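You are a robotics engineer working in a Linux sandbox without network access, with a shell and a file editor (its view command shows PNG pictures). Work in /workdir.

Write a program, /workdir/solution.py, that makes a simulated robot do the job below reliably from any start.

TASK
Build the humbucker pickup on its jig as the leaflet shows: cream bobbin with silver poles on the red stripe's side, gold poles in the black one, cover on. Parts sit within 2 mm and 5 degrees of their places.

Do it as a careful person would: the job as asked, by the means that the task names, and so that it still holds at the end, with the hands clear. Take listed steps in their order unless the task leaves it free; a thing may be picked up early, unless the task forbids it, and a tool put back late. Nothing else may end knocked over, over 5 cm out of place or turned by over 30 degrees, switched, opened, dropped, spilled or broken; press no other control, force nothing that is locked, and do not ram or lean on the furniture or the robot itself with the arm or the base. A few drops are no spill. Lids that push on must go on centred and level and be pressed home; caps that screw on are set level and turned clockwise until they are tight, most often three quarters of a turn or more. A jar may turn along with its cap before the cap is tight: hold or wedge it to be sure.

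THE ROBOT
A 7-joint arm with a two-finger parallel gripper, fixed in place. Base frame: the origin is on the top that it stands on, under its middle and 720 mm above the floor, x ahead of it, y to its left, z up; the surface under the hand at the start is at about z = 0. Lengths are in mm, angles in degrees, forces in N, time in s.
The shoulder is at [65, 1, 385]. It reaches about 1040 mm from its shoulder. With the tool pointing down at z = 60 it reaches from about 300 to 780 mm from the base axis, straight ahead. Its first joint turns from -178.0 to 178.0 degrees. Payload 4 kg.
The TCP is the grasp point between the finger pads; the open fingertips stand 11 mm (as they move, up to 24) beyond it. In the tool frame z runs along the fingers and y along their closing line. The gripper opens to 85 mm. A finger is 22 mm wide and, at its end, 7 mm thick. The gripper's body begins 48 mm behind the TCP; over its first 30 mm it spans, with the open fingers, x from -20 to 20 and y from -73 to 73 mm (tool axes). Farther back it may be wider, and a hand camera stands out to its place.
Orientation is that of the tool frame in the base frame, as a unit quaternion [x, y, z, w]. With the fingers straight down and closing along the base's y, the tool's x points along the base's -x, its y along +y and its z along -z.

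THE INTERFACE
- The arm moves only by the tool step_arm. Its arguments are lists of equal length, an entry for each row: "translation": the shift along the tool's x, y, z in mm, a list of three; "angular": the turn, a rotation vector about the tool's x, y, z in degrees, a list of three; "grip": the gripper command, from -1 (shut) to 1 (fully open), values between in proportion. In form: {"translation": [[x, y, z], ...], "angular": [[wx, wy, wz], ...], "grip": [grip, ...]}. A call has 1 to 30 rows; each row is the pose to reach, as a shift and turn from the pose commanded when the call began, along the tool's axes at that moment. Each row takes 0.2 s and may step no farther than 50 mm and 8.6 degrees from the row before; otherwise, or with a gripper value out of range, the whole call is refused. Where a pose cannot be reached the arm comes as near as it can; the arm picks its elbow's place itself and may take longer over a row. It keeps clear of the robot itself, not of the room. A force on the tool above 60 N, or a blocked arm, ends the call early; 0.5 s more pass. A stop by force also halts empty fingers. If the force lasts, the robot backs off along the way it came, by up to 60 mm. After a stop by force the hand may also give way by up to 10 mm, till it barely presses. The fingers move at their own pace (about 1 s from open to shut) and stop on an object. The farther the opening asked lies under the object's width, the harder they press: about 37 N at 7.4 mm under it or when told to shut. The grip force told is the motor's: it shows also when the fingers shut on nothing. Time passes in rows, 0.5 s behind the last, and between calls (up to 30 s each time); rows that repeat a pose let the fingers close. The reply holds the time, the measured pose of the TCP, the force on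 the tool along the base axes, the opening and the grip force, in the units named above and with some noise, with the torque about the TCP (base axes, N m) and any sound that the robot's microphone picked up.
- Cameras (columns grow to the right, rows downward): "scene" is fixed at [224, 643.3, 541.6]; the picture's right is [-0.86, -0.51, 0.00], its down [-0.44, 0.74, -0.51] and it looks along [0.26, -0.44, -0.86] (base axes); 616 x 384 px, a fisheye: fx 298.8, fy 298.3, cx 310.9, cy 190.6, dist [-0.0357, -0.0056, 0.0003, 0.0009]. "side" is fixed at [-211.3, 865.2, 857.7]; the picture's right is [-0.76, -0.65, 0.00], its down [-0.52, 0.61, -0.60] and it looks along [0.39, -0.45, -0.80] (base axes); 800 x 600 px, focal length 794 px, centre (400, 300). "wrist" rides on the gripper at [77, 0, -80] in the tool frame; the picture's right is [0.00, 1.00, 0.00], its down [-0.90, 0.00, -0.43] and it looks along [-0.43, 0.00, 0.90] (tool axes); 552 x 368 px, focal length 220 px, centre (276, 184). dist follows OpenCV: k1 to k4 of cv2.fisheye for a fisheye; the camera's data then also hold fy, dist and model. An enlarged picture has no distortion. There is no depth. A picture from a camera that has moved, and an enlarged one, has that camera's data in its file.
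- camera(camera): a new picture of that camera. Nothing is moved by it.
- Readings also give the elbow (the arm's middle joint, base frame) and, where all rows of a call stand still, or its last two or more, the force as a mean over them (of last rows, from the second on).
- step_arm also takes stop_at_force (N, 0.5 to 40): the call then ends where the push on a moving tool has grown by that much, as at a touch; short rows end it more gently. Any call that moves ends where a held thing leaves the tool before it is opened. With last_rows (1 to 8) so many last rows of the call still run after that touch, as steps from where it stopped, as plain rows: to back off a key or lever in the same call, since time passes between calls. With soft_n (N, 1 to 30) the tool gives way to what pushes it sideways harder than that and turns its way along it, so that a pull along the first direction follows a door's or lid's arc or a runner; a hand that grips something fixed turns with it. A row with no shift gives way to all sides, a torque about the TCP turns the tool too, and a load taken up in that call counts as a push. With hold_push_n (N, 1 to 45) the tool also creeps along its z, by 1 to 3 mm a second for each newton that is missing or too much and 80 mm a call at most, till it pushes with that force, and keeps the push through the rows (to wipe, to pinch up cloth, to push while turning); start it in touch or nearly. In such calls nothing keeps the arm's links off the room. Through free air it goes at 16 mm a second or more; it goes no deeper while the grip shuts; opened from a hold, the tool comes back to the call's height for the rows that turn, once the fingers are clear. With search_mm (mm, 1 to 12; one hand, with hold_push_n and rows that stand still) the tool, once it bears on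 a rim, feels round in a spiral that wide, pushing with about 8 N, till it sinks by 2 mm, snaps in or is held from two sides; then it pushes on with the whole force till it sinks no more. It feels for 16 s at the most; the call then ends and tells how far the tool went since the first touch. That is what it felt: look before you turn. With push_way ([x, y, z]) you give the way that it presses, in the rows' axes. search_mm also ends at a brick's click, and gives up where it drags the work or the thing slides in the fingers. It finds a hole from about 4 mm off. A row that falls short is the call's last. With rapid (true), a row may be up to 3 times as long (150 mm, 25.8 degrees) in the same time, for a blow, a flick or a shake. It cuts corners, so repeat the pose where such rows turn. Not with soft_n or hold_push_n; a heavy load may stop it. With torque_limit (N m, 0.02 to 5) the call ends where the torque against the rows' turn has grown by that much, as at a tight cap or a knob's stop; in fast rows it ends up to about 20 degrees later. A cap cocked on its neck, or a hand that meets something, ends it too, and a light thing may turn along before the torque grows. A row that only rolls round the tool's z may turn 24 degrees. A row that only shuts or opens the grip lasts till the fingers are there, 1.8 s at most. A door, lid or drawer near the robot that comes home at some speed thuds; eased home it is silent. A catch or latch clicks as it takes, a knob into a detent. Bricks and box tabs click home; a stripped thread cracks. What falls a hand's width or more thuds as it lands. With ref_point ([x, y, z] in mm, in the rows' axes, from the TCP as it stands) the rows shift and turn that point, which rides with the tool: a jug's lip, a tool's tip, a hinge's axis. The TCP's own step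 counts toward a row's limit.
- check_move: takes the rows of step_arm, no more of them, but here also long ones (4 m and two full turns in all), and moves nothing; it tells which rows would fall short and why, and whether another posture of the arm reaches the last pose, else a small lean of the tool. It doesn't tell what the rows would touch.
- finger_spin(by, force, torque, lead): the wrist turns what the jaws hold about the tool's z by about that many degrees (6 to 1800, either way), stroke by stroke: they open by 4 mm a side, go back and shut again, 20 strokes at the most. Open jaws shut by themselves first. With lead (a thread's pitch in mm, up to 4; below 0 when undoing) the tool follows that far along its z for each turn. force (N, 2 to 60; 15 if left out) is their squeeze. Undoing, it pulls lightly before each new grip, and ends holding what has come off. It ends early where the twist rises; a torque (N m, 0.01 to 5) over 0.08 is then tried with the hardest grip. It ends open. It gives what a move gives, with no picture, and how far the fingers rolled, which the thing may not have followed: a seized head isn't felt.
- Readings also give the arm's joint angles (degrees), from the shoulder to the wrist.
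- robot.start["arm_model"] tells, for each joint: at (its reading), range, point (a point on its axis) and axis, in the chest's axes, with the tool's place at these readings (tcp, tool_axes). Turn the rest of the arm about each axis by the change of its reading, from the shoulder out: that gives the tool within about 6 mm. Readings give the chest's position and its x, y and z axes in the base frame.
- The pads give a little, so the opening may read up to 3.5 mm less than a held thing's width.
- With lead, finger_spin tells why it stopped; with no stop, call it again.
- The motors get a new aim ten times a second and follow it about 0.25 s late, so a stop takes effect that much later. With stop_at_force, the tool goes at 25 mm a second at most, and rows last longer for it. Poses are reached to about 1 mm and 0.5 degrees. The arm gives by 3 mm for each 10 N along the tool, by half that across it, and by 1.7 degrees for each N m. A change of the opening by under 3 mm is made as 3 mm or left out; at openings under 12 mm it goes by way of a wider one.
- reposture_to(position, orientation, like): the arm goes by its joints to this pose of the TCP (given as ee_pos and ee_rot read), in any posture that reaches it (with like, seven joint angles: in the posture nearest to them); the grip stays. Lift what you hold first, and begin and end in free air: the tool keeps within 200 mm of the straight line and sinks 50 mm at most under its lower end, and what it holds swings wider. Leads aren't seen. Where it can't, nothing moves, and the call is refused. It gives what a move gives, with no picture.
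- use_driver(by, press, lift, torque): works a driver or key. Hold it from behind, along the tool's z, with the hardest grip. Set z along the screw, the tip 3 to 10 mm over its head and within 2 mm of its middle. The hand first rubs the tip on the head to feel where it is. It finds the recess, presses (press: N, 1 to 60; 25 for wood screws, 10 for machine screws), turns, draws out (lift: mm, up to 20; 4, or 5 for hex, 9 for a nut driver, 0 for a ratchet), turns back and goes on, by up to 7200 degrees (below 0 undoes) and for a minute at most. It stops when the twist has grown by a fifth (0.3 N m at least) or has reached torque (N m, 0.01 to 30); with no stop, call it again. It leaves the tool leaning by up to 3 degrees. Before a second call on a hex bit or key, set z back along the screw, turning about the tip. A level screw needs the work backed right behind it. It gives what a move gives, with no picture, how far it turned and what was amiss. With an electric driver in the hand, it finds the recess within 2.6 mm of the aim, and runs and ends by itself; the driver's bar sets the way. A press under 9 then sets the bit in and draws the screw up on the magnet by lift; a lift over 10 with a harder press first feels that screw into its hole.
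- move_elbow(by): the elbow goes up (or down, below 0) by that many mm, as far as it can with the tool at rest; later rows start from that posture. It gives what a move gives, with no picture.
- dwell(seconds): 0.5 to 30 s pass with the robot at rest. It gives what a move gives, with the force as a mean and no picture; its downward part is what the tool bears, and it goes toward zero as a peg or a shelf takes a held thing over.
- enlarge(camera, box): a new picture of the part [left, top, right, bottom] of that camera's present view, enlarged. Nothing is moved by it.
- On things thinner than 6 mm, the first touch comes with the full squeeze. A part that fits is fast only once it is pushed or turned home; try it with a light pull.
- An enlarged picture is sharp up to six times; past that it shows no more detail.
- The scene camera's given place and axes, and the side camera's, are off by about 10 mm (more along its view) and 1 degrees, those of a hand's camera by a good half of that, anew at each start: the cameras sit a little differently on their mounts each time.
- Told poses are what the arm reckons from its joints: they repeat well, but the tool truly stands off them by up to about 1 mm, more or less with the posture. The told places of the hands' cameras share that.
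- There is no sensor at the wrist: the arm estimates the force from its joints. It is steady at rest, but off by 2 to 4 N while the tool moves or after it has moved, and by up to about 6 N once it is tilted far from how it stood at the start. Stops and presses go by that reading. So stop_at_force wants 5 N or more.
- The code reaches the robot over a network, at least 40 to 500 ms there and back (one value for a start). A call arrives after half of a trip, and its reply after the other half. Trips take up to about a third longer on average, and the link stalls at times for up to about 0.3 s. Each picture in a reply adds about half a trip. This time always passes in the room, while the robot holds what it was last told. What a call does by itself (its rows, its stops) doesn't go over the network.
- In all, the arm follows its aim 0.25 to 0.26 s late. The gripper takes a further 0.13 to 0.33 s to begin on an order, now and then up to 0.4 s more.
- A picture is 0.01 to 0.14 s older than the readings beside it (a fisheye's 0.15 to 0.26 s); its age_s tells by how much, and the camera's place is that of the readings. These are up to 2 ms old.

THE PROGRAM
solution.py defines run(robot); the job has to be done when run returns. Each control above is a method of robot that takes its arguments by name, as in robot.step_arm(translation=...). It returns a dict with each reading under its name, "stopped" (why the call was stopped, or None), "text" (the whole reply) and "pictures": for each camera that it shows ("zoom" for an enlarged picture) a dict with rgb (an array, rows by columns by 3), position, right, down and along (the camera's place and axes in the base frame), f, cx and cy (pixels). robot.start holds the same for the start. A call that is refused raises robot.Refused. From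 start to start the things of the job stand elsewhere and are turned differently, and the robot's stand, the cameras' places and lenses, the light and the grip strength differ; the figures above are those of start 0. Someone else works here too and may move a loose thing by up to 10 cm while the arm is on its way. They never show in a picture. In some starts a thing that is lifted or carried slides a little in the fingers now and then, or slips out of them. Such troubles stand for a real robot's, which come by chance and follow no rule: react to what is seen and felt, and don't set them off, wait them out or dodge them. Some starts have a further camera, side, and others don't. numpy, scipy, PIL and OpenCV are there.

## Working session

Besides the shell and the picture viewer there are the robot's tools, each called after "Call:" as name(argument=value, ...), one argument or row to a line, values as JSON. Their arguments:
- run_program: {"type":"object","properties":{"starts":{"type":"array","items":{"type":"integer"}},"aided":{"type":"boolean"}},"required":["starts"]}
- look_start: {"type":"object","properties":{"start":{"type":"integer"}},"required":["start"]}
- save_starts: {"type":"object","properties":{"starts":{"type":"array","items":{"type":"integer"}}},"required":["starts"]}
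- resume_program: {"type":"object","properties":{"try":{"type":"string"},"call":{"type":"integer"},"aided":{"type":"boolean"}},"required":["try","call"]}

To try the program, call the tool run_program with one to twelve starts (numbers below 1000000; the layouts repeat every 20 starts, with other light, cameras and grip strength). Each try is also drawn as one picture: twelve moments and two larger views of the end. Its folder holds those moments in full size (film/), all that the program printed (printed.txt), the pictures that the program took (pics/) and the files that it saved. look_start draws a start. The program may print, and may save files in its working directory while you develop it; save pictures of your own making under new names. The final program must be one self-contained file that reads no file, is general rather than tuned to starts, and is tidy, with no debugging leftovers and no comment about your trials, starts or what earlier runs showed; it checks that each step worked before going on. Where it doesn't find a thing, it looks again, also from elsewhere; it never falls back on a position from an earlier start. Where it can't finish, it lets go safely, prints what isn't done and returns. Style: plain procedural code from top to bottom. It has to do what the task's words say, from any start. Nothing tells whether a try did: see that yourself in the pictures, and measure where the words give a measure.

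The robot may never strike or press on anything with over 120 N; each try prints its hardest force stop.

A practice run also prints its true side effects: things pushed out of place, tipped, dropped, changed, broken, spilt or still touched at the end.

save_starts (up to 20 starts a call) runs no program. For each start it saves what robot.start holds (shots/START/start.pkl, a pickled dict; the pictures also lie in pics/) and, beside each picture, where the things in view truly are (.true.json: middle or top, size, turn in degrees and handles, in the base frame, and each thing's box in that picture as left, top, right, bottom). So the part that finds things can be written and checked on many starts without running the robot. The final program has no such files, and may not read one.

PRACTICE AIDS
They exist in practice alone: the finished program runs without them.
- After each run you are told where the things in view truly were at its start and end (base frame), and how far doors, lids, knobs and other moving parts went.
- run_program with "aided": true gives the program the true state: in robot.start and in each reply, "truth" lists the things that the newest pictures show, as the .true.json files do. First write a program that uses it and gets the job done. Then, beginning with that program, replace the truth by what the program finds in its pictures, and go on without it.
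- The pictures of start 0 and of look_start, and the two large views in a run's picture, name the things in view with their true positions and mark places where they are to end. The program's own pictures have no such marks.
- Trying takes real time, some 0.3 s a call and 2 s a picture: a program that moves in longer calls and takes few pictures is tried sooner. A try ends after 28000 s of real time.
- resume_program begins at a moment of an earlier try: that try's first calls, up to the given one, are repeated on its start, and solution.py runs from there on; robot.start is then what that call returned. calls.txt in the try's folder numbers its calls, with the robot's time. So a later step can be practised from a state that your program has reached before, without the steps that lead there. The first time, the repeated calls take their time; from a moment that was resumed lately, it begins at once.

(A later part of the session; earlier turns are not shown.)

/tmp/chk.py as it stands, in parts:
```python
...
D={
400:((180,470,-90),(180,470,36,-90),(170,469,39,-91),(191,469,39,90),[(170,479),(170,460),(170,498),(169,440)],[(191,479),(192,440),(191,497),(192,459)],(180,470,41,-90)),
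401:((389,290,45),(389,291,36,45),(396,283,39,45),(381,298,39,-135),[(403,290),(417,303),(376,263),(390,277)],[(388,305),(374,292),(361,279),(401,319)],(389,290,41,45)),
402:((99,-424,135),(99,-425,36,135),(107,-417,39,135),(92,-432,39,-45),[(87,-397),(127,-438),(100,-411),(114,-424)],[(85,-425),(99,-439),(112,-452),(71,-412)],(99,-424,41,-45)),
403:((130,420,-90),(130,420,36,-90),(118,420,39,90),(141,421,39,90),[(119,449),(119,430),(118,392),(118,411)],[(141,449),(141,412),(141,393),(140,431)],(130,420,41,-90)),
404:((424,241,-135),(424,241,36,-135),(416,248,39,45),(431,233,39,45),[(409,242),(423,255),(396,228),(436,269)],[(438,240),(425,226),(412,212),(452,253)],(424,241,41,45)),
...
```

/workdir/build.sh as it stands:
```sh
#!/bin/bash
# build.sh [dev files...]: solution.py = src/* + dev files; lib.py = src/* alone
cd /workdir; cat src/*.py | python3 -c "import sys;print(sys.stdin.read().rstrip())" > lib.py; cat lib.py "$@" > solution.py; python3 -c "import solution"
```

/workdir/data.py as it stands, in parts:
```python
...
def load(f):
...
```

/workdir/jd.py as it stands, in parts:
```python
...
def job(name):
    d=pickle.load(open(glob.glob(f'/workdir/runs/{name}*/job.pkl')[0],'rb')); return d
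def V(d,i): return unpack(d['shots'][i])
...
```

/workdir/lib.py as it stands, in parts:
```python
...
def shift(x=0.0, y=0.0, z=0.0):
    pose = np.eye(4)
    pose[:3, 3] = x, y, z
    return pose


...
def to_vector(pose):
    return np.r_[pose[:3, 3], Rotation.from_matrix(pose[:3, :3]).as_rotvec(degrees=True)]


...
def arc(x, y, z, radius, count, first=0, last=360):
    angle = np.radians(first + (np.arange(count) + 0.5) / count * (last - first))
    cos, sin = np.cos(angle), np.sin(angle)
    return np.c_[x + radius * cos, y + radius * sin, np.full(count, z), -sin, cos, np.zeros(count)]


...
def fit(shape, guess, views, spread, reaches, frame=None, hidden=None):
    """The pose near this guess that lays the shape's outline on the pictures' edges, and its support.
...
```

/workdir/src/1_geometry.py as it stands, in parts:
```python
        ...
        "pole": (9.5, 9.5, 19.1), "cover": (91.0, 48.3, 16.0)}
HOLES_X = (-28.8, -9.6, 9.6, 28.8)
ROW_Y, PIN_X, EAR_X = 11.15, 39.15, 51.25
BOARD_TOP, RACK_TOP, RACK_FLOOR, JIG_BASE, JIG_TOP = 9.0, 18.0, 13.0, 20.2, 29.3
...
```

View /workdir/runs/023_start407/film.png

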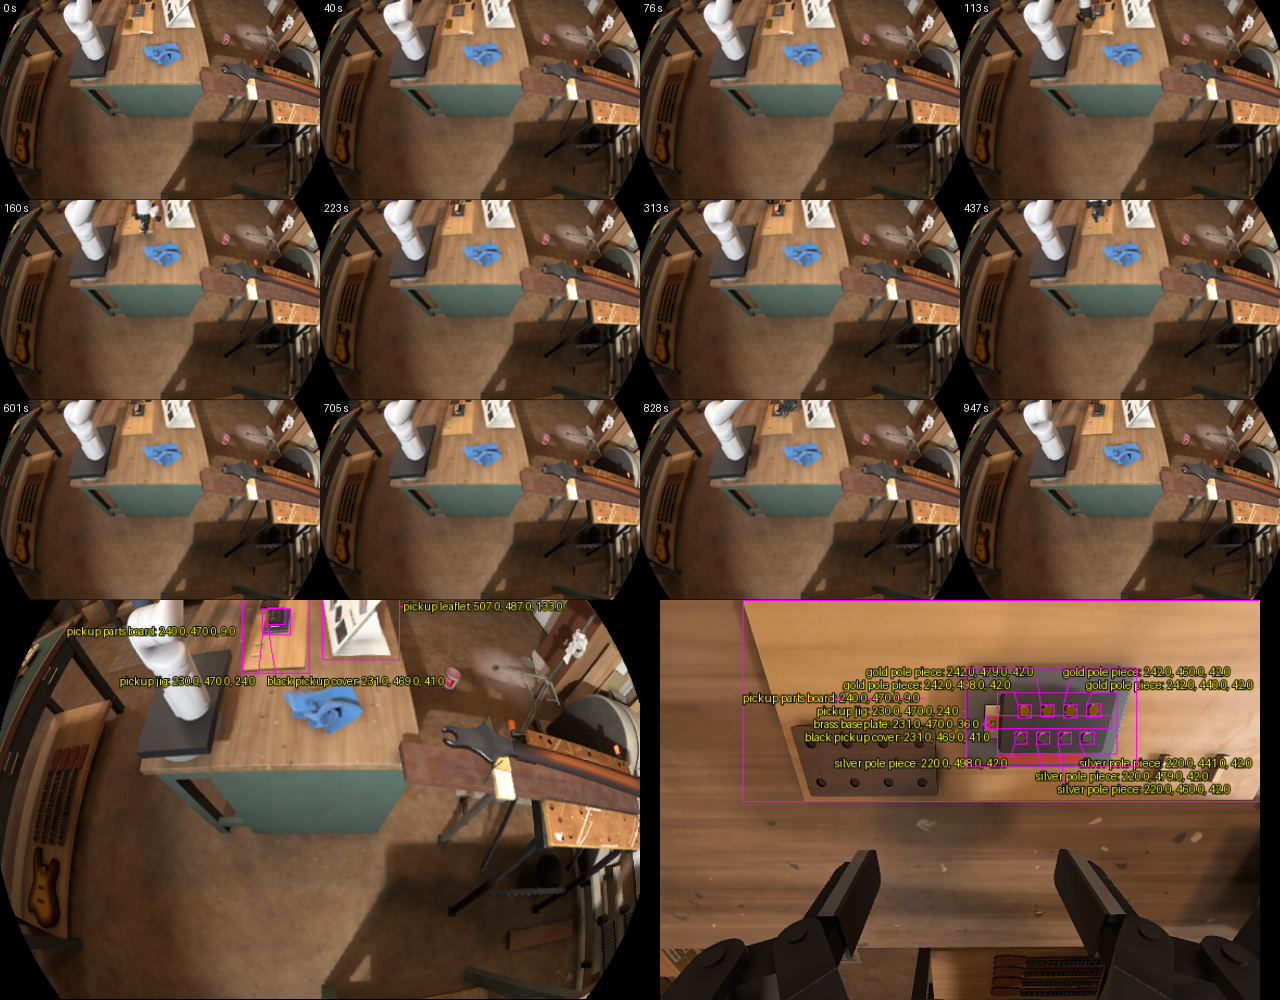

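```bash
cd /workdir; ls shots/40 shots/40/pics; python3 -c "
import json,glob
f=sorted(glob.glob('shots/40/pics/*.true.json'))[0]
print(open(f).read()[:1500])"; cat dev_common.py dev_job.py; ls runs/023_start408/pics | tail -12; ls runs/023_start408/film
```

```text
shots/40:
pics
start.pkl

shots/40/pics:
000_scene.json
000_scene.png
000_scene.true.json
000_side.json
000_side.png
000_side.true.json
000_wrist.json
000_wrist.png
000_wrist.true.json
{"time_s": 0.0, "things": [{"name": "brass baseplate", "centre": [130.0, 305.0, 25.0], "size": [113.0, 46.0, 13.0], "yaw": -90.0, "tilt": 0, "foot_top_z": [18.0, 31.0], "box": [195, 330, 249, 358]}, {"name": "wound cream bobbin", "centre": [195.0, 305.0, 16.0], "size": [86.0, 21.0, 14.0], "yaw": -90.0, "tilt": 0, "foot_top_z": [9.0, 23.0], "box": [191, 360, 236, 381]}, {"name": "wound black bobbin", "centre": [270.0, 266.0, 16.0], "size": [86.0, 21.0, 14.0], "yaw": 102.0, "tilt": 0, "foot_top_z": [9.0, 23.0], "box": [159, 383, 210, 410]}, {"name": "silver pole piece", "centre": [117.0, 699.0, 23.0], "size": [10.0, 10.0, 19.0], "yaw": -90.0, "tilt": 0, "foot_top_z": [13.0, 32.0], "box": [415, 347, 422, 354]}, {"name": "silver pole piece", "centre": [193.0, 579.0, 19.0], "size": [10.0, 10.0, 19.0], "yaw": 45.0, "tilt": 0, "foot_top_z": [9.0, 28.0], "box": [356, 383, 363, 390]}, {"name": "silver pole piece", "centre": [100.0, 534.0, 19.0], "size": [10.0, 10.0, 19.0], "yaw": 59.0, "tilt": 0, "foot_top_z": [9.0, 28.0]}, {"name": "silver pole piece", "centre": [85.0, 611.0, 10.0], "size": [10.0, 10.0, 19.0], "yaw": 101.0, "tilt": 0, "foot_top_z": [0.0, 19.0]}, {"name": "gold pole piece", "centre": [194.0, 609.0, 19.0], "size": [10.0, 10.0, 19.0], "yaw": 103.0, "tilt": 0, "foot_top_z": [9.0, 28.0], "box": [372, 383, 379, 391]}, {"name":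 "gold pole piece", "centre": [220.0, 618.0, 19.0], "size": [10.0, 10.0, 19.0], "yaw": 8.0, "tilt": 0, "foot_top_z": [9.0, 28.0], "box": [377, 395, 3

# ================================================================ dev hooks
import pickle, time, traceback
np.set_printoptions(precision=2, suppress=True, linewidth=200)
def log(*a):
    with open('log.txt', 'a') as f: print(*a, file=f)
def P(pose): return f"{pose[:3,3].round(1)} yaw {yaw_of(pose):.1f} tilt {tilt_of(pose):.1f}"
def pack(view):
    return dict(rgb=view.rgb.astype(np.uint8), told=view.told, pose=view.pose, tool=view.tool, opening=view.opening, focal=view.focal, centre=view.centre)
_send = send
def send(cell, poses, **options):
    s = _send(cell, poses, **options); r = cell.reading
    log(f"   send n{len(poses)} t{r['clock']} {P(poses[-1])} err {(cell.tool[:3,3]-poses[-1][:3,3]).round(1)} F{r['force']} w{r['grip_width']} q{[round(a) for a in r['joint angles']]}", options or '', s or '')
    return s
_arm_can = arm_can
def arm_can(cell, poses):
    stride = int(np.ceil(len(poses) / 28))
    try: t = cell.robot.check_move(**as_rows(cell, poses[::-stride][::-1]))["text"]
    except cell.robot.Refused as e: t = f'fall short: refused {e}'
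    if 'fall short' in t: log('   CHECK', P(poses[-1]), t[:260])
    return 'fall short' not in t

# ---- dev: log of the whole job
SHOTS = []; EVENTS = []; CTX = []
def truth_near(cell, name, point):
    best = None
    for t in cell.reading.get('truth', []) or []:
        if all(w in t['name'] for w in name.split()) and 'centre' in t:
            d = np.subtract(point, t['centre'])
            if best is None or norm(d) < norm(best[0]): best = d, t
    return '' if best is None else f" | off truth {best[0].round(1)} yaw {best[1].get('yaw')} tilt {best[1].get('tilt')}"
def PP(cell, part):
    return f"{part.name} q{part.quality:.2f} {P(part.pose @ turn(y=-90 * (part.shape == 'pole' and tilt_of(part.pose) > 45)))}{' LYING' * int(tilt_of(part.pose) > 45)}" + truth_near(cell, part.name, middle_of(part.shape, part.pose))
_snap = snap
def snap(cell, corners):
    v = _snap(cell, corners); v.index = len(SHOTS)
    SHOTS.append(dict(pack(v), ctx=list(CTX), truth=cell.reading.get('truth')))
    log(f"   snap #{v.index} {CTX[-1:]} f{v.focal[0]:.0f}")
    return v
_fit = fit
def fit(shape, guess, views, spread, reaches, frame=None, hidden=None):
    pose, q = _fit(shape, guess, views, spread, reaches, frame, hidden)
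    if CTX and CTX[-1] in LOGGED_FITS:
        log(f"     fit {shape if isinstance(shape, str) else 'assembly'} #{[v.index for v in views]} q{q:.2f} moved {to_vector(inv(guess) @ pose)}")
        EVENTS.append(dict(ctx=CTX[-1], shape=shape, guess=guess, pose=pose, q=q, views=[v.index for v in views]))
    return pose, q
LOGGED_FITS = {'confirm', 'measure_in_hand', 'fit_jig', 'seen_at_seat'}
def traced(name, after=None):
    f = globals().get(name)
    if f is None: return
    def g(cell, *a, **k):
        CTX.append(name); t0 = time.process_time()
        log(f"{' ' * (len(CTX) - 1)}> {name} t{cell.reading['clock']}", *[x.name if hasattr(x, 'name') else x for x in a if hasattr(x, 'name') or isinstance(x, str)])
        try:
            r = f(cell, *a, **k)
        except Trouble as e:
            log(f"{' ' * (len(CTX) - 1)}! {name}: {e}"); raise
        finally:
            CTX.pop()
        if after: after(cell, r, *a)
        if time.process_time() - t0 > 3: log(f"{' ' * len(CTX)}  ({name} cpu {time.process_time() - t0:.0f})")
        return r
    globals()[name] = g
def show_loose(cell, *_):
    for p in sorted(cell.loose, key=lambda p: p.name): log('    loose', PP(cell, p))
traced('find_station', lambda c, r: log('station', P(c.jig), '| board', P(inv(c.jig) @ c.board), '| leaflet', P(inv(c.jig) @ c.leaflet), '| mount', to_vector(c.mount), truth_near(c, 'jig', apply(c.jig, (0, 0, 24)))))
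traced('inspect', show_loose)
traced('lower_in', lambda c, r, plan, seat: log('    lowered', r, '', 'play', plan.play, 'off', (inv(seat) @ c.tool @ c.held.in_hand)[:3, 3]))
traced('confirm', lambda c, r, p: log('    confirmed', PP(c, p)))
traced('measure_in_hand', lambda c, r: log('    in hand', r, to_vector(c.held.in_hand @ turn(x=180)), PP(c, c.held)))
traced('fit_jig', lambda c, r, *_: log('    jig', r, P(c.jig), truth_near(c, 'jig', apply(c.jig, (0, 0, 24)))))
traced('seen_at_seat', lambda c, r, s, *_: log('    at seat', None if r is None else f'{to_vector(inv(seat_of(c, s)) @ r.pose)} ' + PP(c, r)))
for _name in 'survey pick insert set_down try_step clear_up let_go look_closely look_for examine look_at_jig press_home'.split(): traced(_name)
_travel = travel
def travel(cell, plans):
    plan = _travel(cell, plans)
    extra = {k: (round(float(v), 1) if not isinstance(v, (bool, np.bool_)) else v) for k, v in vars(plan).items() if np.ndim(v) == 0}
    if CTX[-1:] != ['inspect'] and CTX[-1:] != ['find_station']: log('    plan', extra, 'goal', P(plan.goal))
    return plan
_new_cell = new_cell
def new_cell(robot):
    global CELL
    CELL = _new_cell(robot); return CELL
_run = run
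def run(robot):
    try: _run(robot)
    except Exception: log(traceback.format_exc()); print('CRASH')
    c = CELL
    log('END t', c.reading['clock'], 'cpu', round(time.process_time()), 'built', len(c.built), 'shots', len(SHOTS))
    pickle.dump(dict(shots=SHOTS, events=EVENTS, jig=c.jig, board=c.board, leaflet=c.leaflet, mount=c.mount), open('job.pkl', 'wb'))
385_zoom.json
385_zoom.png
386_zoom.json
386_zoom.png
393_zoom.json
393_zoom.png
394_zoom.json
394_zoom.png
398_zoom.json
398_zoom.png
401_zoom.json
401_zoom.png
00_0s.png
01_25s.png
02_52s.png
03_75s.png
04_117s.png
05_153s.png
06_186s.png
07_234s.png
08_297s.png
09_372s.png
10_463s.png
11_561s.png
```

```bash
cd /workdir && cat jd.py; cat lg.sh; cat t15.py; ls runs | tr '\n' ' '; W=170 ./lg.sh 022_start228 | sed -n 14,80p
```

```text
import pickle,glob,sys,numpy as np,cv2
import lib as L
from data import unpack,overlay,sheet
from types import SimpleNamespace
def job(name):
    d=pickle.load(open(glob.glob(f'/workdir/runs/{name}*/job.pkl')[0],'rb')); return d
def V(d,i): return unpack(d['shots'][i])
def show(d,idx,out='a.png',cols=2,scale=1,fits=True):
    ims=[]
    for i in idx:
        v=V(d,i); ev=[e for e in d['events'] if i in e['views']] if fits else []
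        best={}
        for e in ev:
            k=(e['ctx'],str(e['shape'])[:8],tuple((e['guess'][:2,3]/8).round()) if e['ctx']!='measure_in_hand' else 0)
            if k not in best or e['q']>best[k]['q']: best[k]=e
        im=overlay(v,[(e['shape'],e['pose']) for e in best.values()],scale)
        cv2.putText(im,f"#{i} {d['shots'][i]['ctx'][-1]} "+' '.join(f"{e['q']:.2f}" for e in best.values()),(4,14),0,.45,(255,255,0),1)
        ims.append(im)
    sheet(ims,cols,out)
if __name__=='__main__':
    show(job(sys.argv[1]),[int(a) for a in sys.argv[3:]],cols=int(sys.argv[2]))
#!/bin/bash
# lg.sh run [pattern]: short log
grep -v "^   send\|snap #\|     fit \|cpu [0-9]*)" /workdir/runs/$1/log.txt | cut -c1-${W:-200}
import re,glob,sys,numpy as np
np.set_printoptions(precision=2,suppress=True,linewidth=200)
tot={}
for f in sorted(g for p in sys.argv[1:] for g in glob.glob(f'/workdir/runs/{p}*/log.txt')):
    name=None; out=[]
    for l in open(f):
        m=re.match(r' > insert t\S+ (.*)',l)
        if m: name=m[1].strip(); k=0
        m=re.match(r'\s+plan .*\'play\'.*yaw (\S+) tilt (\S+)',l)
        if m: yaw,tilt=float(m[1]),float(m[2])
        m=re.match(r'\s+jig True \[.*\] yaw (\S+)',l)
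        if m: jy=float(m[1])
        m=re.match(r'\s+lowered (\w+) (feel)? ?play (\S+) off \[(.*)\]',l)
        if m:
            off=np.array(m[4].split(),float); ok=m[1]=='True'; rel=(yaw-jy+180)%360-180
            key=(name.split()[-1],k); tot.setdefault(key,[0,0]); tot[key][ok]+=1
            if not ok or k: out.append(f"{name[:8]}#{k} {'ok' if ok else 'MISS'} rel{rel:.0f} tilt{tilt:.0f} {off}")
            k+=1
    print(f.split('/')[-2],*out,sep='\n     ' if out else '')
print(tot)
002_start0 003_start0 004_start0 005_start0 006_start0 007_start0 008_start13 008_start19 008_start5 009_start21 009_start22 009_start23 009_start24 009_start26 009_start27 009_start28 009_start29 009_start32 009_start35 009_start37 009_start38 010_start0 011_start0 011_start13 011_start7 011_start9 012_start7 013_start1 013_start10 013_start12 013_start15 013_start18 013_start19 013_start2 013_start3 013_start4 013_start5 013_start6 013_start8 014_start3 016_start3 017_start11 017_start14 017_start16 017_start17 017_start18 017_start25 017_start27 017_start29 017_start3 017_start32 017_start35 017_start39 018_start200 018_start201 018_start202 018_start203 018_start204 018_start205 018_start206 018_start207 018_start208 018_start209 018_start210 018_start211 019_start301 019_start302 019_start304 019_start310 020_start301 020_start303 020_start304 020_start306 020_start310 021_start320 021_start322 021_start327 021_start331 022_start212 022_start213 022_start214 022_start215 022_start216 022_start217 022_start218 022_start219 022_start224 022_start225 022_start228 022_start230 023_start400 023_start401 023_start402 023_start403 023_start404 023_start405 023_start406 023_start407 023_start408 023_start409 023_start410 023_start411     loose silver pole q0.59 [276.5 111.6  18.8] yaw -134.9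 tilt 0.0
    loose silver pole q0.58 [681.4 265.5  28.2] yaw -134.9 tilt 0.0
    loose silver pole q0.54 [540.7 383.6  19.1] yaw -134.9 tilt 0.0
> try_step t101.0 baseplate
 > pick t101.0 baseplate baseplate
    plan {'cost': 0.9, 'regrasp': False, 'span': 45.8, 'opening': 55.8} goal [310.5  55.1  36.4] yaw 45.0 tilt 8.0
  > confirm t134.2 baseplate
    confirmed baseplate q0.89 [307.9  53.2  21.1] yaw -135.0 tilt 0.0
 > insert t145.2 baseplate
    plan {'cost': 0.0, 'yaw': 180.0, 'play': -3.0} goal [462.1 136.3  45.1] yaw 45.1 tilt 8.0
  > measure_in_hand t149.0
    in hand True [-0.8  -0.06 15.92 -0.14  8.17  0.01] baseplate q0.89 [459.9 133.8  54.6] yaw 45.1 tilt 0.3
  > fit_jig t149.0
    jig True [460.3 135.2   0. ] yaw -134.9 tilt 0.0 
  > lower_in t149.0
    lowered False  play -3.0 off [0.03 0.63 8.64]
  > measure_in_hand t157.4
    in hand True [-0.85 -0.05 16.04 -0.15  8.07 -0.02] baseplate q0.89 [460.6 134.4  54.4] yaw 45.2 tilt 0.5
  > fit_jig t157.4
    jig True [460.4 135.4   0. ] yaw -134.9 tilt 0.0 
  > lower_in t157.4
    lowered False  play -3.0 off [-0.67 -0.23  8.73]
  > measure_in_hand t166.1
    in hand True [-0.81 -0.02 15.96 -0.15  8.12  0.03] baseplate q0.89 [460.2 134.9  54.2] yaw 45.1 tilt 0.3
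  > fit_jig t166.1
    jig True [460.2 135.4   0. ] yaw -135.1 tilt 0.0 
  > lower_in t166.1
    lowered True  play -3.0 off [ 0.31  0.3  -0.39]
  > let_go t174.3
 > fit_jig t179.0
    jig True [460.5 135.3   0. ] yaw -135.0 tilt 0.0 
 > seen_at_seat t179.0 baseplate
    at seat [ 0.73  0.32 -0.2   0.47  0.98 -0.28] baseplate q0.67 [460.2 134.6  32.2] yaw -135.3 tilt 1.1
 > examine t179.0 plate
  > look_at_jig t182.7
    plan {'cost': 0.0} goal [481.7 222.2 125. ] yaw -45.0 tilt 0.0
    plan {'cost': 0.0} goal [373.6 114.  125. ] yaw -45.0 tilt 0.0
   > fit_jig t191.4
    jig True [460.4 134.6   0. ] yaw -135.0 tilt 0.0 
  > seen_at_seat t191.4 baseplate
    at seat [-0.02  0.18 -0.38  0.27 -0.51 -0.27] baseplate q0.71 [460.6 134.5  32. ] yaw -135.2 tilt 0.6
> try_step t191.4 cream bobbin
 > pick t191.4 cream bobbin cream bobbin
    plan {'cost': 0.3, 'regrasp': False, 'span': 21.0, 'opening': 31.0} goal [354.4   6.6  39.2] yaw 44.8 tilt 0.0
  > confirm t202.3 cream bobbin
    confirmed cream bobbin q0.92 [353.6   7.1  23.2] yaw -135.0 tilt 0.0
 > insert t213.2 cream bobbin
    plan {'cost': 0.0, 'yaw': 180.0, 'play': -3.0} goal [452.8 142.8  59.2] yaw 45.0 tilt 0.0
  > measure_in_hand t217.1
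    in hand True [-0.24 -0.03 15.68  0.01  0.29 -0.18] cream bobbin q0.92 [452.5 142.6  70.4] yaw 45.1 tilt 0.3
  > fit_jig t217.1
    jig True [459.7 134.5   0. ] yaw -135.1 tilt 0.0 
  > lower_in t217.1
    lowered True  play -3.0 off [-0.62  0.09 -0.18]
  > let_go t225.9
 > fit_jig t230.1
    jig True [460.3 135.    0. ] yaw -135.0 tilt 0.0 
 > seen_at_seat t230.1 cream bobbin
    at seat [-0.13  0.17 -0.04  0.    0.62  0.09] cream bobbin q0.95 [452.7 142.9  46.6] yaw -134.9 tilt 0.6
 > examine t230.1 bobbin
  > look_at_jig t234.2
    plan {'cost': 0.0} goal [481.6 221.9 125. ] yaw -45.0 tilt 0.0
    plan {'cost': 0.0} goal [373.4 113.7 125. ] yaw -45.0 tilt 0.0
   > fit_jig t242.3
    jig True [460.6 134.8   0. ] yaw -135.1 tilt 0.0 
  > seen_at_seat t242.3 cream bobbin
    at seat [-0.37  0.26 -0.42  0.79  0.04  0.2 ] cream bobbin q0.97 [453.1 142.8  46.2] yaw -134.9 tilt 0.8
```

```bash
cd /workdir && sed -n '1,/^}/p' /tmp/chk.py > truth023.py && cat > t16.py <<'E'
from truth023 import *
np.set_printoptions(precision=2,suppress=True,linewidth=200)
A=[];F=[]
for s,(j,p,c,b,S,G,cv) in D.items():
    a=np.radians(j[2]);R=np.array([[np.cos(a),np.sin(a)],[-np.sin(a),np.cos(a)]])
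    J=R.T@(np.round(R@np.array(j[:2],float),-1))
    L=lambda q:R@(np.array(q[:2],float)-J)
    A.append([sorted(map(L,P),key=lambda v:v[0]) for P in (S,G)]);F.append([L(q) for q in (p,c,b,cv)])
    print(s,J,j[:2])
A=np.array(A);F=np.array(F)
print('mean poles\n',A.mean(0)); print('mean flat\n',F.mean(0)); print('sd flat\n',F.std(0))
o=A[:,:,3,0]-A[:,:,0,0];i=A[:,:,2,0]-A[:,:,1,0];r=(A[:,1,:,1]-A[:,0,:,1]).mean(1)
for v in(o,i,r):print(v.mean(),v.std()/np.sqrt(v.size))
N=np.array([[(x,y) for x in(-28.5,-9.5,9.5,28.5)] for y in(-11,11)])
print(np.linalg.norm(A-N,axis=-1).reshape(12,8)); print((A-N).std((0,1,2)))
E
python3 t16.py; python3 - <<'E'
import pickle,glob
d=pickle.load(open(sorted(glob.glob('/workdir/runs/017_start11/job.pkl'))[0],'rb'))
s=d['shots'][-2]; print(s['ctx'],s['focal'],s['rgb'].shape)
for t in s['truth']: print(t)
E
```

```text
400 [180. 470.] (180, 470)
401 [388.91 289.91] (389, 290)
402 [  98.99 -424.26] (99, -424)
403 [130. 420.] (130, 420)
404 [424.26 240.42] (424, 241)
405 [180. 470.] (180, 470)
406 [ 470. -180.] (470, -180)
407 [230. 470.] (230, 470)
408 [459.62 134.35] (460, 134)
409 [230. 420.] (230, 420)
410 [ 420. -180.] (420, -180)
411 [230. 420.] (230, 420)
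mean poles
 [[[-28.62 -10.84]
  [ -9.56 -10.84]
  [  9.5  -10.78]
  [ 28.63 -11.09]]

 [[-28.45  10.99]
  [ -9.62  10.9 ]
  [  9.41  11.15]
  [ 28.59  11.25]]]
mean flat
 [[ -0.02   0.2 ]
 [  0.06 -10.87]
 [  0.04  10.85]
 [  0.06   0.08]]
sd flat
 [[0.46 0.47]
 [0.64 0.83]
 [0.79 0.68]
 [0.46 0.44]]
57.14575364282067 0.10381753371915238
19.04283158146282 0.08733683836211718
21.964807289711548 0.10839385200673005
[[1.12 1.12 1.12 1.5  1.5  0.5  1.8  1.8 ]
 [1.15 1.58 1.22 0.73 1.46 1.11 0.61 1.19]
 [1.36 0.95 1.23 0.77 0.66 1.09 0.6  0.13]
 [0.5  0.5  1.12 1.12 0.5  1.8  1.5  1.5 ]
 [0.91 0.22 0.93 0.34 0.29 1.   0.33 0.5 ]
 [0.5  0.5  1.12 1.12 0.5  0.5  0.5  0.5 ]
 [0.5  1.5  0.5  1.12 1.5  0.5  0.5  0.5 ]
 [1.12 1.12 1.12 1.12 1.12 1.12 1.12 1.8 ]
 [1.23 1.57 1.2  0.69 1.57 1.15 0.7  1.31]
 [1.12 1.12 1.12 1.12 1.12 1.12 1.12 1.12]
 [0.5  0.5  0.5  1.12 0.5  0.5  1.5  1.8 ]
 [1.12 1.12 1.12 1.12 1.12 1.12 0.5  0.5 ]]
[0.75 0.74]
['try_step', 'examine', 'look_at_jig'] [432.1 432.1] (368, 552, 3)
{'name': 'brass baseplate', 'centre': [230.0, 421.0, 36.0], 'size': [113.0, 46.0, 13.0], 'yaw': -90.0, 'tilt': 0, 'foot_top_z': [29.0, 42.0]}
{'name': 'wound cream bobbin', 'centre': [219.0, 421.0, 39.0], 'size': [86.0, 21.0, 14.0], 'yaw': -90.0, 'tilt': 0, 'foot_top_z': [32.0, 46.0]}
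{'name': 'wound black bobbin', 'centre': [242.0, 421.0, 39.0], 'size': [86.0, 21.0, 14.0], 'yaw': -90.0, 'tilt': 0, 'foot_top_z': [32.0, 46.0]}
{'name': 'silver pole piece', 'centre': [219.0, 393.0, 42.0], 'size': [10.0, 10.0, 19.0], 'yaw': -53.0, 'tilt': 0, 'foot_top_z': [32.0, 51.0]}
{'name': 'silver pole piece', 'centre': [219.0, 449.0, 42.0], 'size': [10.0, 10.0, 19.0], 'yaw': -75.0, 'tilt': 0, 'foot_top_z': [32.0, 51.0]}
{'name': 'silver pole piece', 'centre': [219.0, 411.0, 42.0], 'size': [10.0, 10.0, 19.0], 'yaw': -54.0, 'tilt': 0, 'foot_top_z': [32.0, 51.0]}
{'name': 'silver pole piece', 'centre': [219.0, 430.0, 42.0], 'size': [10.0, 10.0, 19.0], 'yaw': 75.0, 'tilt': 0, 'foot_top_z': [32.0, 51.0]}
{'name': 'gold pole piece', 'centre': [242.0, 450.0, 42.0], 'size': [10.0, 10.0, 19.0], 'yaw': 141.0, 'tilt': 0, 'foot_top_z': [32.0, 51.0]}
{'name': 'gold pole piece', 'centre': [241.0, 431.0, 42.0], 'size': [10.0, 10.0, 19.0], 'yaw': -131.0, 'tilt': 0, 'foot_top_z': [32.0, 51.0]}
{'name': 'gold pole piece', 'centre': [241.0, 411.0, 42.0], 'size': [10.0, 10.0, 19.0], 'yaw': -135.0, 'tilt': 0, 'foot_top_z': [32.0, 51.0]}
{'name': 'gold pole piece', 'centre': [242.0, 393.0, 42.0], 'size': [10.0, 10.0, 19.0], 'yaw': -105.0, 'tilt': 0, 'foot_top_z': [32.0, 51.0]}
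{'name': 'black pickup cover', 'centre': [230.0, 421.0, 41.0], 'size': [91.0, 48.0, 16.0], 'yaw': 90.0, 'tilt': 0, 'foot_top_z': [33.0, 49.0]}
{'name': 'pickup jig', 'centre': [230.0, 420.0, 24.0], 'size': [150.0, 90.0, 29.0], 'yaw': -90.0, 'tilt': 0, 'foot_top_z': [9.0, 38.0]}
{'name': 'pickup parts board', 'centre': [240.0, 420.0, 9.0], 'size': [520.0, 200.0, 18.0], 'yaw': -90.0, 'tilt': 0, 'foot_top_z': [0.0, 18.0]}
{'name': 'pickup leaflet', 'centre': [488.0, 339.0, 133.0], 'size': [420.0, 193.0, 265.0], 'yaw': -94.0, 'tilt': 0, 'foot_top_z': [0.0, 265.0]}
```

```bash
cd /workdir && cat data.py | head -40; cat > t17.py <<'E'
# fine offsets of parts against the jig alone, in each two-view examination
import sys,glob,pickle,numpy as np
from jd import *
from numpy.linalg import inv,norm
np.set_printoptions(precision=2,suppress=True,linewidth=200)
def P(shape,pose): return SimpleNamespace(shape=shape,pose=pose)
def stage_views(d):
    idx=[i for i,s in enumerate(d['shots']) if s['ctx'][-2:]==['examine','look_at_jig']]
    return [(a,b) for a,b in zip(idx[::2],idx[1::2]) if b==a+1]
def measure(d,pair):
    views=[V(d,i) for i in pair]
    ev=[e for e in d['events'] if e['views']==list(pair) and e['ctx']=='fit_jig']
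    asm=[e for e in ev if not isinstance(e['shape'],str)][0]
    jig=[e for e in ev if isinstance(e['shape'],str) and e['shape']=='jig'][0]['pose']
    n=len(asm['shape'])-1
    out={}
    for e in d['events']:
        if e['views']==list(pair) and e['ctx']=='seen_at_seat' and e['q']>0.4:
            o=L.to_vector(inv(jig)@e['pose'])
            k=(e['shape'],round(o[0]/19+.5) if e['shape']=='pole' else 0,int(np.sign(o[1])) if e['shape'] in('pole','bobbin') else 0)
            if e['shape']=='pole': o[0]-=(k[1]-.5)*19.05
            o[1]-=k[2]*11
            if e['shape']=='pole' and abs(o[2]-51.5)>1.5: continue
            if k not in out or e['q']>out[k][1]: out[k]=o,e['q']
    return jig,n,out
if __name__=='__main__':
  for f in sorted(g for p in sys.argv[1:] for g in glob.glob(f'runs/{p}*/job.pkl')):
    d=pickle.load(open(f,'rb')); print(f.split('/')[1])
    for pair in stage_views(d):
        jig,n,out=measure(d,pair)
        print('  ',n,jig[:3,3],' '.join(f"{k[0][:2]}({o[0]:.1f},{o[1]:.1f}{'' if k[0]=='pole' else f',{(o[5]+90)%180-90:.1f}'})" for k,(o,q) in sorted(out.items(),key=lambda t:(t[0][2],t[0][1]))))
E
python3 t17.py 022
```

```text
import pickle,glob,numpy as np,cv2
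from types import SimpleNamespace
import lib as L
np.set_printoptions(precision=2,suppress=True,linewidth=200)
def unpack(p):
    pic=dict(rgb=p['rgb'],position=p['told'][:3,3],right=p['told'][:3,0],down=p['told'][:3,1],along=p['told'][:3,2],f=p['focal'][0],cx=p['centre'][0]+.5,cy=p['centre'][1]+.5)
    v=L.make_view(pic,tool=p['tool'],opening=p['opening']); v.pose=p['pose']; return v
RUNS=sorted(glob.glob('/workdir/runs/008_*/out.pkl')+glob.glob('/workdir/runs/009_*/out.pkl'))
def load(f):
    d=pickle.load(open(f,'rb')); d['name']=f.split('/')[-2]
    d['views']=[(fr,h,[unpack(v) for v in vs]) for fr,h,vs in d['views']]
    d['cell']=SimpleNamespace(jig=d['jig'],board=d['board'],leaflet=d['leaflet'],loose=[],built=[],mount=d['mount'])
    T={}
    for t in d['truth'].values():
        if not any(o['name']==t['name'] and np.linalg.norm(np.subtract(o['centre'],t['centre']))<4 for o in T.values()): T[len(T)]=t
    d['truth']=list(T.values())
    return d
def overlay(v,items,scale=1):
    im=np.ascontiguousarray(cv2.resize(np.clip(v.rgb,0,255).astype(np.uint8),None,fx=scale,fy=scale,interpolation=cv2.INTER_CUBIC))
    for shape,pose,*col in items:
        e=L.outline(shape,L.apply(L.inv(pose),v.pose[:3,3]))
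        for q in L.to_pixels(v,L.apply(L.inv(v.pose)@pose,e[:,:3])):
            x,y=np.round((q+.5)*scale-.5).astype(int)
            if 0<=x<im.shape[1] and 0<=y<im.shape[0]: im[y,x]=col[0] if col else (0,255,0)
    return im
def sheet(ims,cols,out):
    from PIL import Image
    ims=list(ims)+[ims[0]*0]*(-len(ims)%cols)
    Image.fromarray(np.vstack([np.hstack(ims[i:i+cols]) for i in range(0,len(ims),cols)])).save('/workdir/pics/'+out)
022_start212
   1 [423.47 239.14   0.17] pl(-0.2,0.0,0.1)
   2 [423.27 239.04   0.22] bo(-0.2,0.8,0.0)
   3 [423.38 239.36   0.2 ] bo(-0.1,0.6,0.0) bo(-0.2,0.4,0.4)
   3 [423.36 239.23   0.06] po(-0.6,1.2) po(-0.5,1.3) po(-0.7,1.2) po(-0.4,1.3) po(8.7,-9.8,-0.0) ho(-29.1,11.4,0.6)
   3 [423.5  239.     0.13] po(-0.6,1.1) po(-0.6,1.1) po(-0.7,1.1) po(-0.4,1.1) po(28.8,11.2,-0.1) ho(28.6,11.2,-0.1) po(-0.3,0.3) po(-0.2,0.4) po(0.0,0.5) po(0.2,0.2)
   4 [423.5  239.02   0.18] co(0.3,0.9,0.1)
022_start213
   1 [480.18 -70.16  -0.17] pl(-0.3,0.4,-0.0)
   2 [480.06 -70.17  -0.21] bo(-0.3,0.2,0.0)
   3 [480.16 -69.91  -0.27] bo(-0.2,0.3,0.1) bo(-0.5,0.4,-0.0)
   3 [480.24 -69.89  -0.13] po(-0.5,0.6) po(-0.4,0.7) po(-0.4,0.6) po(-0.3,0.6) po(28.1,-10.6,0.1) ho(-29.0,-10.4,0.1)
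   3 [480.3  -69.97  -0.16] po(-0.5,0.8) po(-0.4,0.8) po(-0.4,0.8) po(-0.2,0.8) po(-10.0,11.3,-0.3) ho(27.7,11.8,-0.3) po(-0.6,0.2) po(-0.4,0.2) po(-0.3,0.3) po(-0.2,-0.0)
   4 [480.27 -69.98  -0.05] co(-0.3,0.8,0.2)
022_start214
   1 [ 205.5  -389.23    0.07] pl(0.4,0.2,0.2)
   2 [ 205.64 -389.4     0.05] bo(-0.8,0.5,-0.2)
   3 [ 205.44 -389.36    0.29] bo(-0.8,0.5,-0.2) bo(-0.6,0.4,0.0)
   3 [ 205.94 -389.69    0.25] po(-0.0,0.8) po(-0.0,1.0) po(-0.2,1.0) po(0.1,1.0) po(28.5,-9.9,-0.1) ho(28.6,11.4,0.1)
   3 [ 205.55 -389.44    0.54] po(-1.0,1.0) po(-1.0,1.2) po(-1.1,1.2) po(-0.9,1.2) po(27.7,11.6,-0.3) ho(-10.5,11.7,-0.3) po(-1.0,0.8) po(-1.0,0.7) po(-1.0,0.5) po(-0.8,0.4)
   4 [ 205.55 -389.34    0.07] co(-0.8,0.7,0.1)
022_start215
   1 [  99.05 -424.08    0.38] pl(0.1,0.3,-0.2)
   2 [  99.14 -424.18    0.46] bo(-0.5,-0.2,0.0)
   3 [  99.06 -424.19    0.4 ] bo(-0.6,-0.1,-0.2) bo(-0.7,0.0,-0.0)
   3 [  99.16 -423.99    0.31] po(-0.7,0.2) po(-0.7,0.1) po(-0.7,-0.0) po(-0.5,-0.0) po(-29.3,-10.6,-0.3) ho(27.7,11.2,-0.3)
   3 [  99.26 -424.95   -0.06] po(0.5,0.2) po(0.5,0.1) po(0.5,-0.1) po(0.8,-0.1) po(-9.3,11.6,-0.5) ho(9.9,11.3,-0.5) po(0.2,0.6) po(0.2,0.6) po(0.3,0.3) po(0.6,0.1)
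   4 [  99.25 -424.87   -0.22] co(0.7,0.5,-0.0)
022_start216
   1 [178.66 469.86   0.11] pl(-0.1,-0.1,-0.1)
   2 [178.7  470.02  -0.14] bo(0.2,0.1,-0.0)
   3 [178.9  470.06   0.09] bo(-0.1,-0.1,-0.0) bo(0.0,-0.4,-0.1)
   3 [178.74 470.28  -0.09] po(-0.5,-0.2) po(-0.6,-0.4) po(-0.4,-0.5) po(-0.2,-0.5) po(-29.0,-11.2,-0.3) ho(-29.1,10.7,-0.1)
   3 [178.84 469.98   0.16] po(-0.7,-0.3) po(-0.8,-0.4) po(-0.7,-0.4) po(-0.4,-0.5) po(28.3,11.1,0.3) ho(-29.0,10.5,0.3) po(-0.6,-0.5) po(-0.6,-0.5) po(-0.5,-0.3) po(-0.2,0.1)
   4 [179.08 469.96  -0.21] co(-0.3,0.0,-0.2)
022_start217
   1 [479.91 -70.03  -0.46] pl(-0.3,-0.1,0.0)
   2 [479.5  -70.05  -0.25] bo(-0.2,-0.9,-0.0)
   3 [479.64 -69.92  -0.35] bo(-0.4,-0.7,-0.1) bo(-0.4,-0.3,-0.0)
   3 [479.78 -69.99  -0.05] po(-1.3,-0.5) po(-1.3,-0.5) po(-1.2,-0.6) po(-1.2,-0.7) po(-29.6,-11.5,-0.0) ho(-29.5,10.9,-0.0)
   3 [479.51 -70.03  -0.14] po(-0.2,-0.6) po(-0.3,-0.5) po(-0.2,-0.7) po(-0.2,-0.8) po(-9.7,10.2,-0.0) ho(28.2,-11.9,-0.2) po(-0.1,-0.5) po(-0.2,-0.8) po(0.1,-0.8) po(-0.0,-0.5)
   4 [479.92 -69.93  -0.29] co(-0.0,-0.3,-0.2)
022_start218
   1 [229.47 469.5    0.08] pl(0.3,-0.4,0.1)
   2 [229.67 469.31   0.35] bo(-0.8,-0.4,0.1)
   3 [229.42 468.98   0.16] bo(-1.1,-0.3,0.1) bo(-0.4,-0.2,0.1)
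   3 [229.46 469.27   0.22] po(0.2,-0.4) po(0.2,-0.6) po(0.4,-0.5) po(0.4,-0.5) po(29.0,-11.6,-0.2) ho(28.6,10.6,0.1)
   3 [229.64 469.17   0.27] po(-0.2,-0.3) po(-0.2,-0.5) po(0.0,-0.4) po(0.0,-0.4) po(29.0,10.5,0.2) ho(28.7,10.5,0.2) po(-0.1,-0.5) po(-0.1,-0.6) po(-0.0,-0.5) po(0.4,-0.5)
   4 [229.64 469.29   0.09] co(-0.2,-0.3,-0.3)
022_start219
   1 [ 134.93 -389.23    0.17] pl(0.7,0.4,0.3)
   2 [ 135.2  -389.52   -0.22] bo(-0.5,0.2,0.0)
   3 [ 135.17 -389.49   -0.31] bo(-0.2,0.1,0.0) bo(-0.1,0.2,0.1)
   3 [ 135.11 -389.41   -0.07] po(-0.4,0.6) po(-0.0,0.4) po(-0.4,0.3) po(-28.8,-10.3,-0.4) ho(28.5,11.3,0.0)
   3 [ 135.1  -389.39   -0.14] po(-0.7,0.6) po(-0.3,0.4) po(-0.7,0.3) po(-0.4,0.4) po(-29.3,-10.3,-0.3) ho(28.1,11.5,0.2)
   3 [ 134.74 -389.23   -0.04] po(-1.0,0.8) po(-0.6,0.6) po(-1.1,0.5) po(-0.8,0.5) po(28.4,11.2,-0.6) ho(28.3,11.0,-0.6) po(-0.4,0.9) po(-0.4,0.8) po(-0.3,0.5) po(-0.1,0.2)
   4 [ 135.1  -389.65   -0.3 ] co(0.0,0.4,0.1)
022_start224
   1 [424.32 240.42  -0.17] pl(-0.4,0.1,0.2)
   2 [424.3  240.29  -0.16] bo(-1.0,-0.0,0.1)
   3 [424.61 240.14  -0.03] bo(-1.0,0.0,0.2) bo(-0.9,0.2,0.5)
   3 [424.46 240.29  -0.22] po(-1.1,0.8) po(-1.0,0.6) po(-1.0,0.7) po(-0.7,1.0) po(-10.5,-10.5,0.1) ho(-29.3,11.6,-0.1)
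   3 [424.38 240.37  -0.3 ] po(-0.8,0.9) po(-0.7,0.8) po(-0.7,1.0) po(-0.5,1.2) po(28.9,12.1,0.1) ho(-28.5,12.1,0.1) po(-0.3,1.0) po(-0.2,1.2) po(-0.0,1.2) po(0.3,1.1)
   4 [424.42 240.12  -0.21] co(-0.1,0.6,-0.1)
022_start225
   1 [179.69 469.5    0.07] pl(0.3,0.5,-0.1)
   2 [179.77 469.94   0.23] bo(-0.2,-0.1,-0.2)
   3 [179.74 469.8    0.29] bo(-0.1,0.1,0.1) bo(0.3,0.4,0.0)
   3 [179.7  469.72   0.25] po(0.1,-0.2) po(0.1,-0.1) po(0.3,0.2) po(0.4,0.2) po(29.0,-10.8,0.3) ho(28.8,11.3,-0.1)
   3 [179.57 469.71   0.12] po(0.1,-0.2) po(-0.0,-0.1) po(0.2,0.2) po(0.3,0.1) po(28.9,10.7,0.0) ho(28.7,10.7,0.0) po(0.1,-0.1) po(0.0,-0.1) po(0.0,-0.3) po(0.3,-0.2)
   4 [180.11 469.42   0.11] co(0.3,-0.0,-0.1)
022_start228
   1 [460.27 134.64   0.5 ] pl(0.1,0.2,-0.3)
   2 [460.03 134.65   0.15] bo(-1.0,0.1,0.0)
   3 [460.06 134.46   0.16] bo(-0.9,0.3,0.1) bo(-0.6,0.4,-0.2)
   3 [460.13 134.43   0.42] po(-0.8,0.4) po(-0.8,0.5) po(-0.8,0.5) po(-0.8,0.4) po(8.8,-10.5,-0.2) ho(28.0,11.2,-0.1)
   3 [460.13 134.45   0.32] po(-0.6,0.6) po(-0.5,0.7) po(-0.6,0.7) po(-0.6,0.7) po(8.8,11.6,-0.1) ho(28.4,11.7,-0.1) po(-0.6,0.7) po(-0.6,0.8) po(-0.6,0.6) po(-0.0,0.7)
   4 [460.14 134.58   0.36] co(0.2,0.1,0.0)
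022_start230
   1 [ 420.03 -179.93    0.23] pl(0.5,-0.0,-0.1)
   2 [ 420.22 -179.96    0.36] bo(-0.1,-0.4,0.1)
   3 [ 420.22 -179.86    0.16] bo(-0.1,-0.2,0.0) bo(-0.6,-0.1,0.2)
   3 [ 420.11 -179.83    0.02] po(-1.0,-0.7) po(-0.8,-0.7) po(-0.6,-0.5) po(-0.5,-0.8) po(-10.5,-11.7,-0.1) ho(27.8,-11.7,-0.1)
   3 [ 420.07 -179.92    0.17] po(-0.8,-0.6) po(-0.6,-0.7) po(-0.4,-0.5) po(-0.2,-0.8) po(-29.0,10.6,-0.0) ho(28.1,10.5,-0.0) po(-0.6,-0.4) po(-0.4,-0.5) po(-0.7,-0.4) po(-0.3,-0.5)
   4 [ 420.1  -179.95   -0.02] co(-0.1,-0.6,0.2)
```

```bash
cd /workdir && cat > t18.py <<'E'
# geometry of single holes and pins from two-view examinations
from t17 import *
_o=L.outline
R={'r':1}
def outline(shape,eye):
    if shape=='ring': return L.arc(0,0,0,R['r'],32)
    return _o(shape,eye)
L.outline=outline
def ring(frame,p,r,views,free=0.7):
    R['r']=r
    pose,q=L.fit('ring',frame@L.shift(*p),views,(.7,.7,free,0,0,0),(1,.7,.5,.4,.3))
    return (inv(frame)@pose)[:3,3],q
H=[];PN=[];E=[];PP=[];C=[];BB=[]
for f in sorted(g for p in ('022','018','017') for g in glob.glob(f'runs/{p}*/job.pkl')):
    d=pickle.load(open(f,'rb')); done=set()
    for pair in stage_views(d):
        try: jig,n,out=measure(d,pair)
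        except Exception: continue
        views=[V(d,i) for i in pair]
        if n in done: continue
        done.add(n)
        if n==1 and ('plate',0,0) in out:
            fr=jig@L.shift(*out['plate',0,0][0][:3])
            E.append([np.r_[ring(jig,(x,0,38),1.9,views)] for x in(-51.25,51.25)])
            PP.append([np.r_[ring(fr,(x,y,10),1.45,views)] for x in(-39.15,39.15) for y in(-11.1,11.1)])
        if n==2 and ('bobbin',0,-1) in out:
            o=out['bobbin',0,-1][0]; fr=jig@L.shift(o[0],o[1]-11,46.6)
            H.append([np.r_[ring(fr,(x,0,0),4.9,views)] for x in L.HOLES_X])
            PN.append([np.r_[ring(fr,(x,0,0),1.75,views)] for x in(-39.15,39.15)])
        if n==4 and ('cover',0,0) in out:
            o=out['cover',0,0][0]; fr=jig@L.shift(o[0],o[1],51.5)
            C.append([np.r_[ring(fr,(x,y,0),4.05,views)] for y in(-11,11) for x in L.HOLES_X])
for nm,a in(('jig pins',E),('plate pins',PP),('holes',H),('bobbin pin holes',PN),('poles under cover',C)):
    a=np.array(a); print(nm,len(a)); print(np.c_[np.median(a,0),a.std(0)])
E
python3 t18.py
```

```text
jig pins 36
[[-50.89   0.23  37.58   0.65   0.26   0.28   0.28   0.12]
 [ 51.13   0.12  37.5    0.6    0.3    0.22   0.35   0.11]]
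plate pins 36
[[-38.83 -11.02   9.72   0.26   0.15   0.18   0.18   0.12]
 [-38.83  11.04   9.76   0.38   0.15   0.15   0.19   0.1 ]
 [ 38.73 -11.06   9.8    0.34   0.21   0.14   0.19   0.14]
 [ 38.76  10.97   9.71   0.33   0.19   0.15   0.19   0.11]]
holes 36
[[-28.61  -0.08  -0.25   0.98   0.09   0.09   0.12   0.01]
 [ -9.54  -0.    -0.2    0.98   0.11   0.09   0.13   0.01]
 [  9.54   0.01  -0.2    0.98   0.1    0.1    0.12   0.01]
 [ 28.59  -0.03  -0.21   0.98   0.1    0.1    0.12   0.01]]
bobbin pin holes 36
[[-38.86  -0.09  -0.29   0.95   0.14   0.12   0.13   0.03]
 [ 38.91  -0.03  -0.11   0.95   0.14   0.11   0.11   0.04]]
poles under cover 34
[[-28.8  -11.03  -0.11   0.47   0.31   0.28   0.18   0.08]
 [ -9.76 -10.97  -0.09   0.47   0.29   0.31   0.21   0.08]
 [  9.35 -10.93  -0.06   0.5    0.35   0.27   0.21   0.1 ]
 [ 28.55 -10.94  -0.14   0.53   0.37   0.28   0.15   0.1 ]
 [-28.83  10.96  -0.04   0.7    0.26   0.31   0.21   0.06]
 [ -9.75  10.9    0.07   0.69   0.24   0.27   0.27   0.07]
 [  9.41  10.97   0.02   0.7    0.35   0.3    0.26   0.09]
 [ 28.53  10.99  -0.01   0.77   0.39   0.31   0.21   0.11]]
```

```bash
cd /workdir && python3 - <<'E'
p='src/1_geometry.py'
import glob
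for p in glob.glob('src/*.py'):
    s=open(p).read()
    t=s.replace("HOLES_X = (-28.8, -9.6, 9.6, 28.8)","HOLES_X = (-28.6, -9.55, 9.55, 28.6)").replace("ROW_Y, PIN_X, EAR_X = 11.15, 39.15, 51.25","ROW_Y, PIN_X, EAR_X = 11.0, 38.85, 51.05")
    if t!=s: open(p,'w').write(t); print('edited',p)
E
./build.sh && diff solution.py good_022.py; cp solution.py good_024.py; ./build.sh dev_common.py dev_job.py; python3 t15.py 022 | tail -1
```

```text
edited src/1_geometry.py
24,25c24,25
< HOLES_X = (-28.6, -9.55, 9.55, 28.6)
< ROW_Y, PIN_X, EAR_X = 11.0, 38.85, 51.05
---
> HOLES_X = (-28.8, -9.6, 9.6, 28.8)
> ROW_Y, PIN_X, EAR_X = 11.15, 39.15, 51.25
{('baseplate', 0): [2, 10], ('bobbin', 0): [2, 22], ('pole', 0): [3, 93], ('pole', 1): [1, 2], ('cover', 0): [0, 12], ('baseplate', 1): [2, 0], ('baseplate', 2): [0, 2], ('bobbin', 1): [2, 0], ('bobbin', 2): [0, 2], ('pole', 2): [0, 1]}
```

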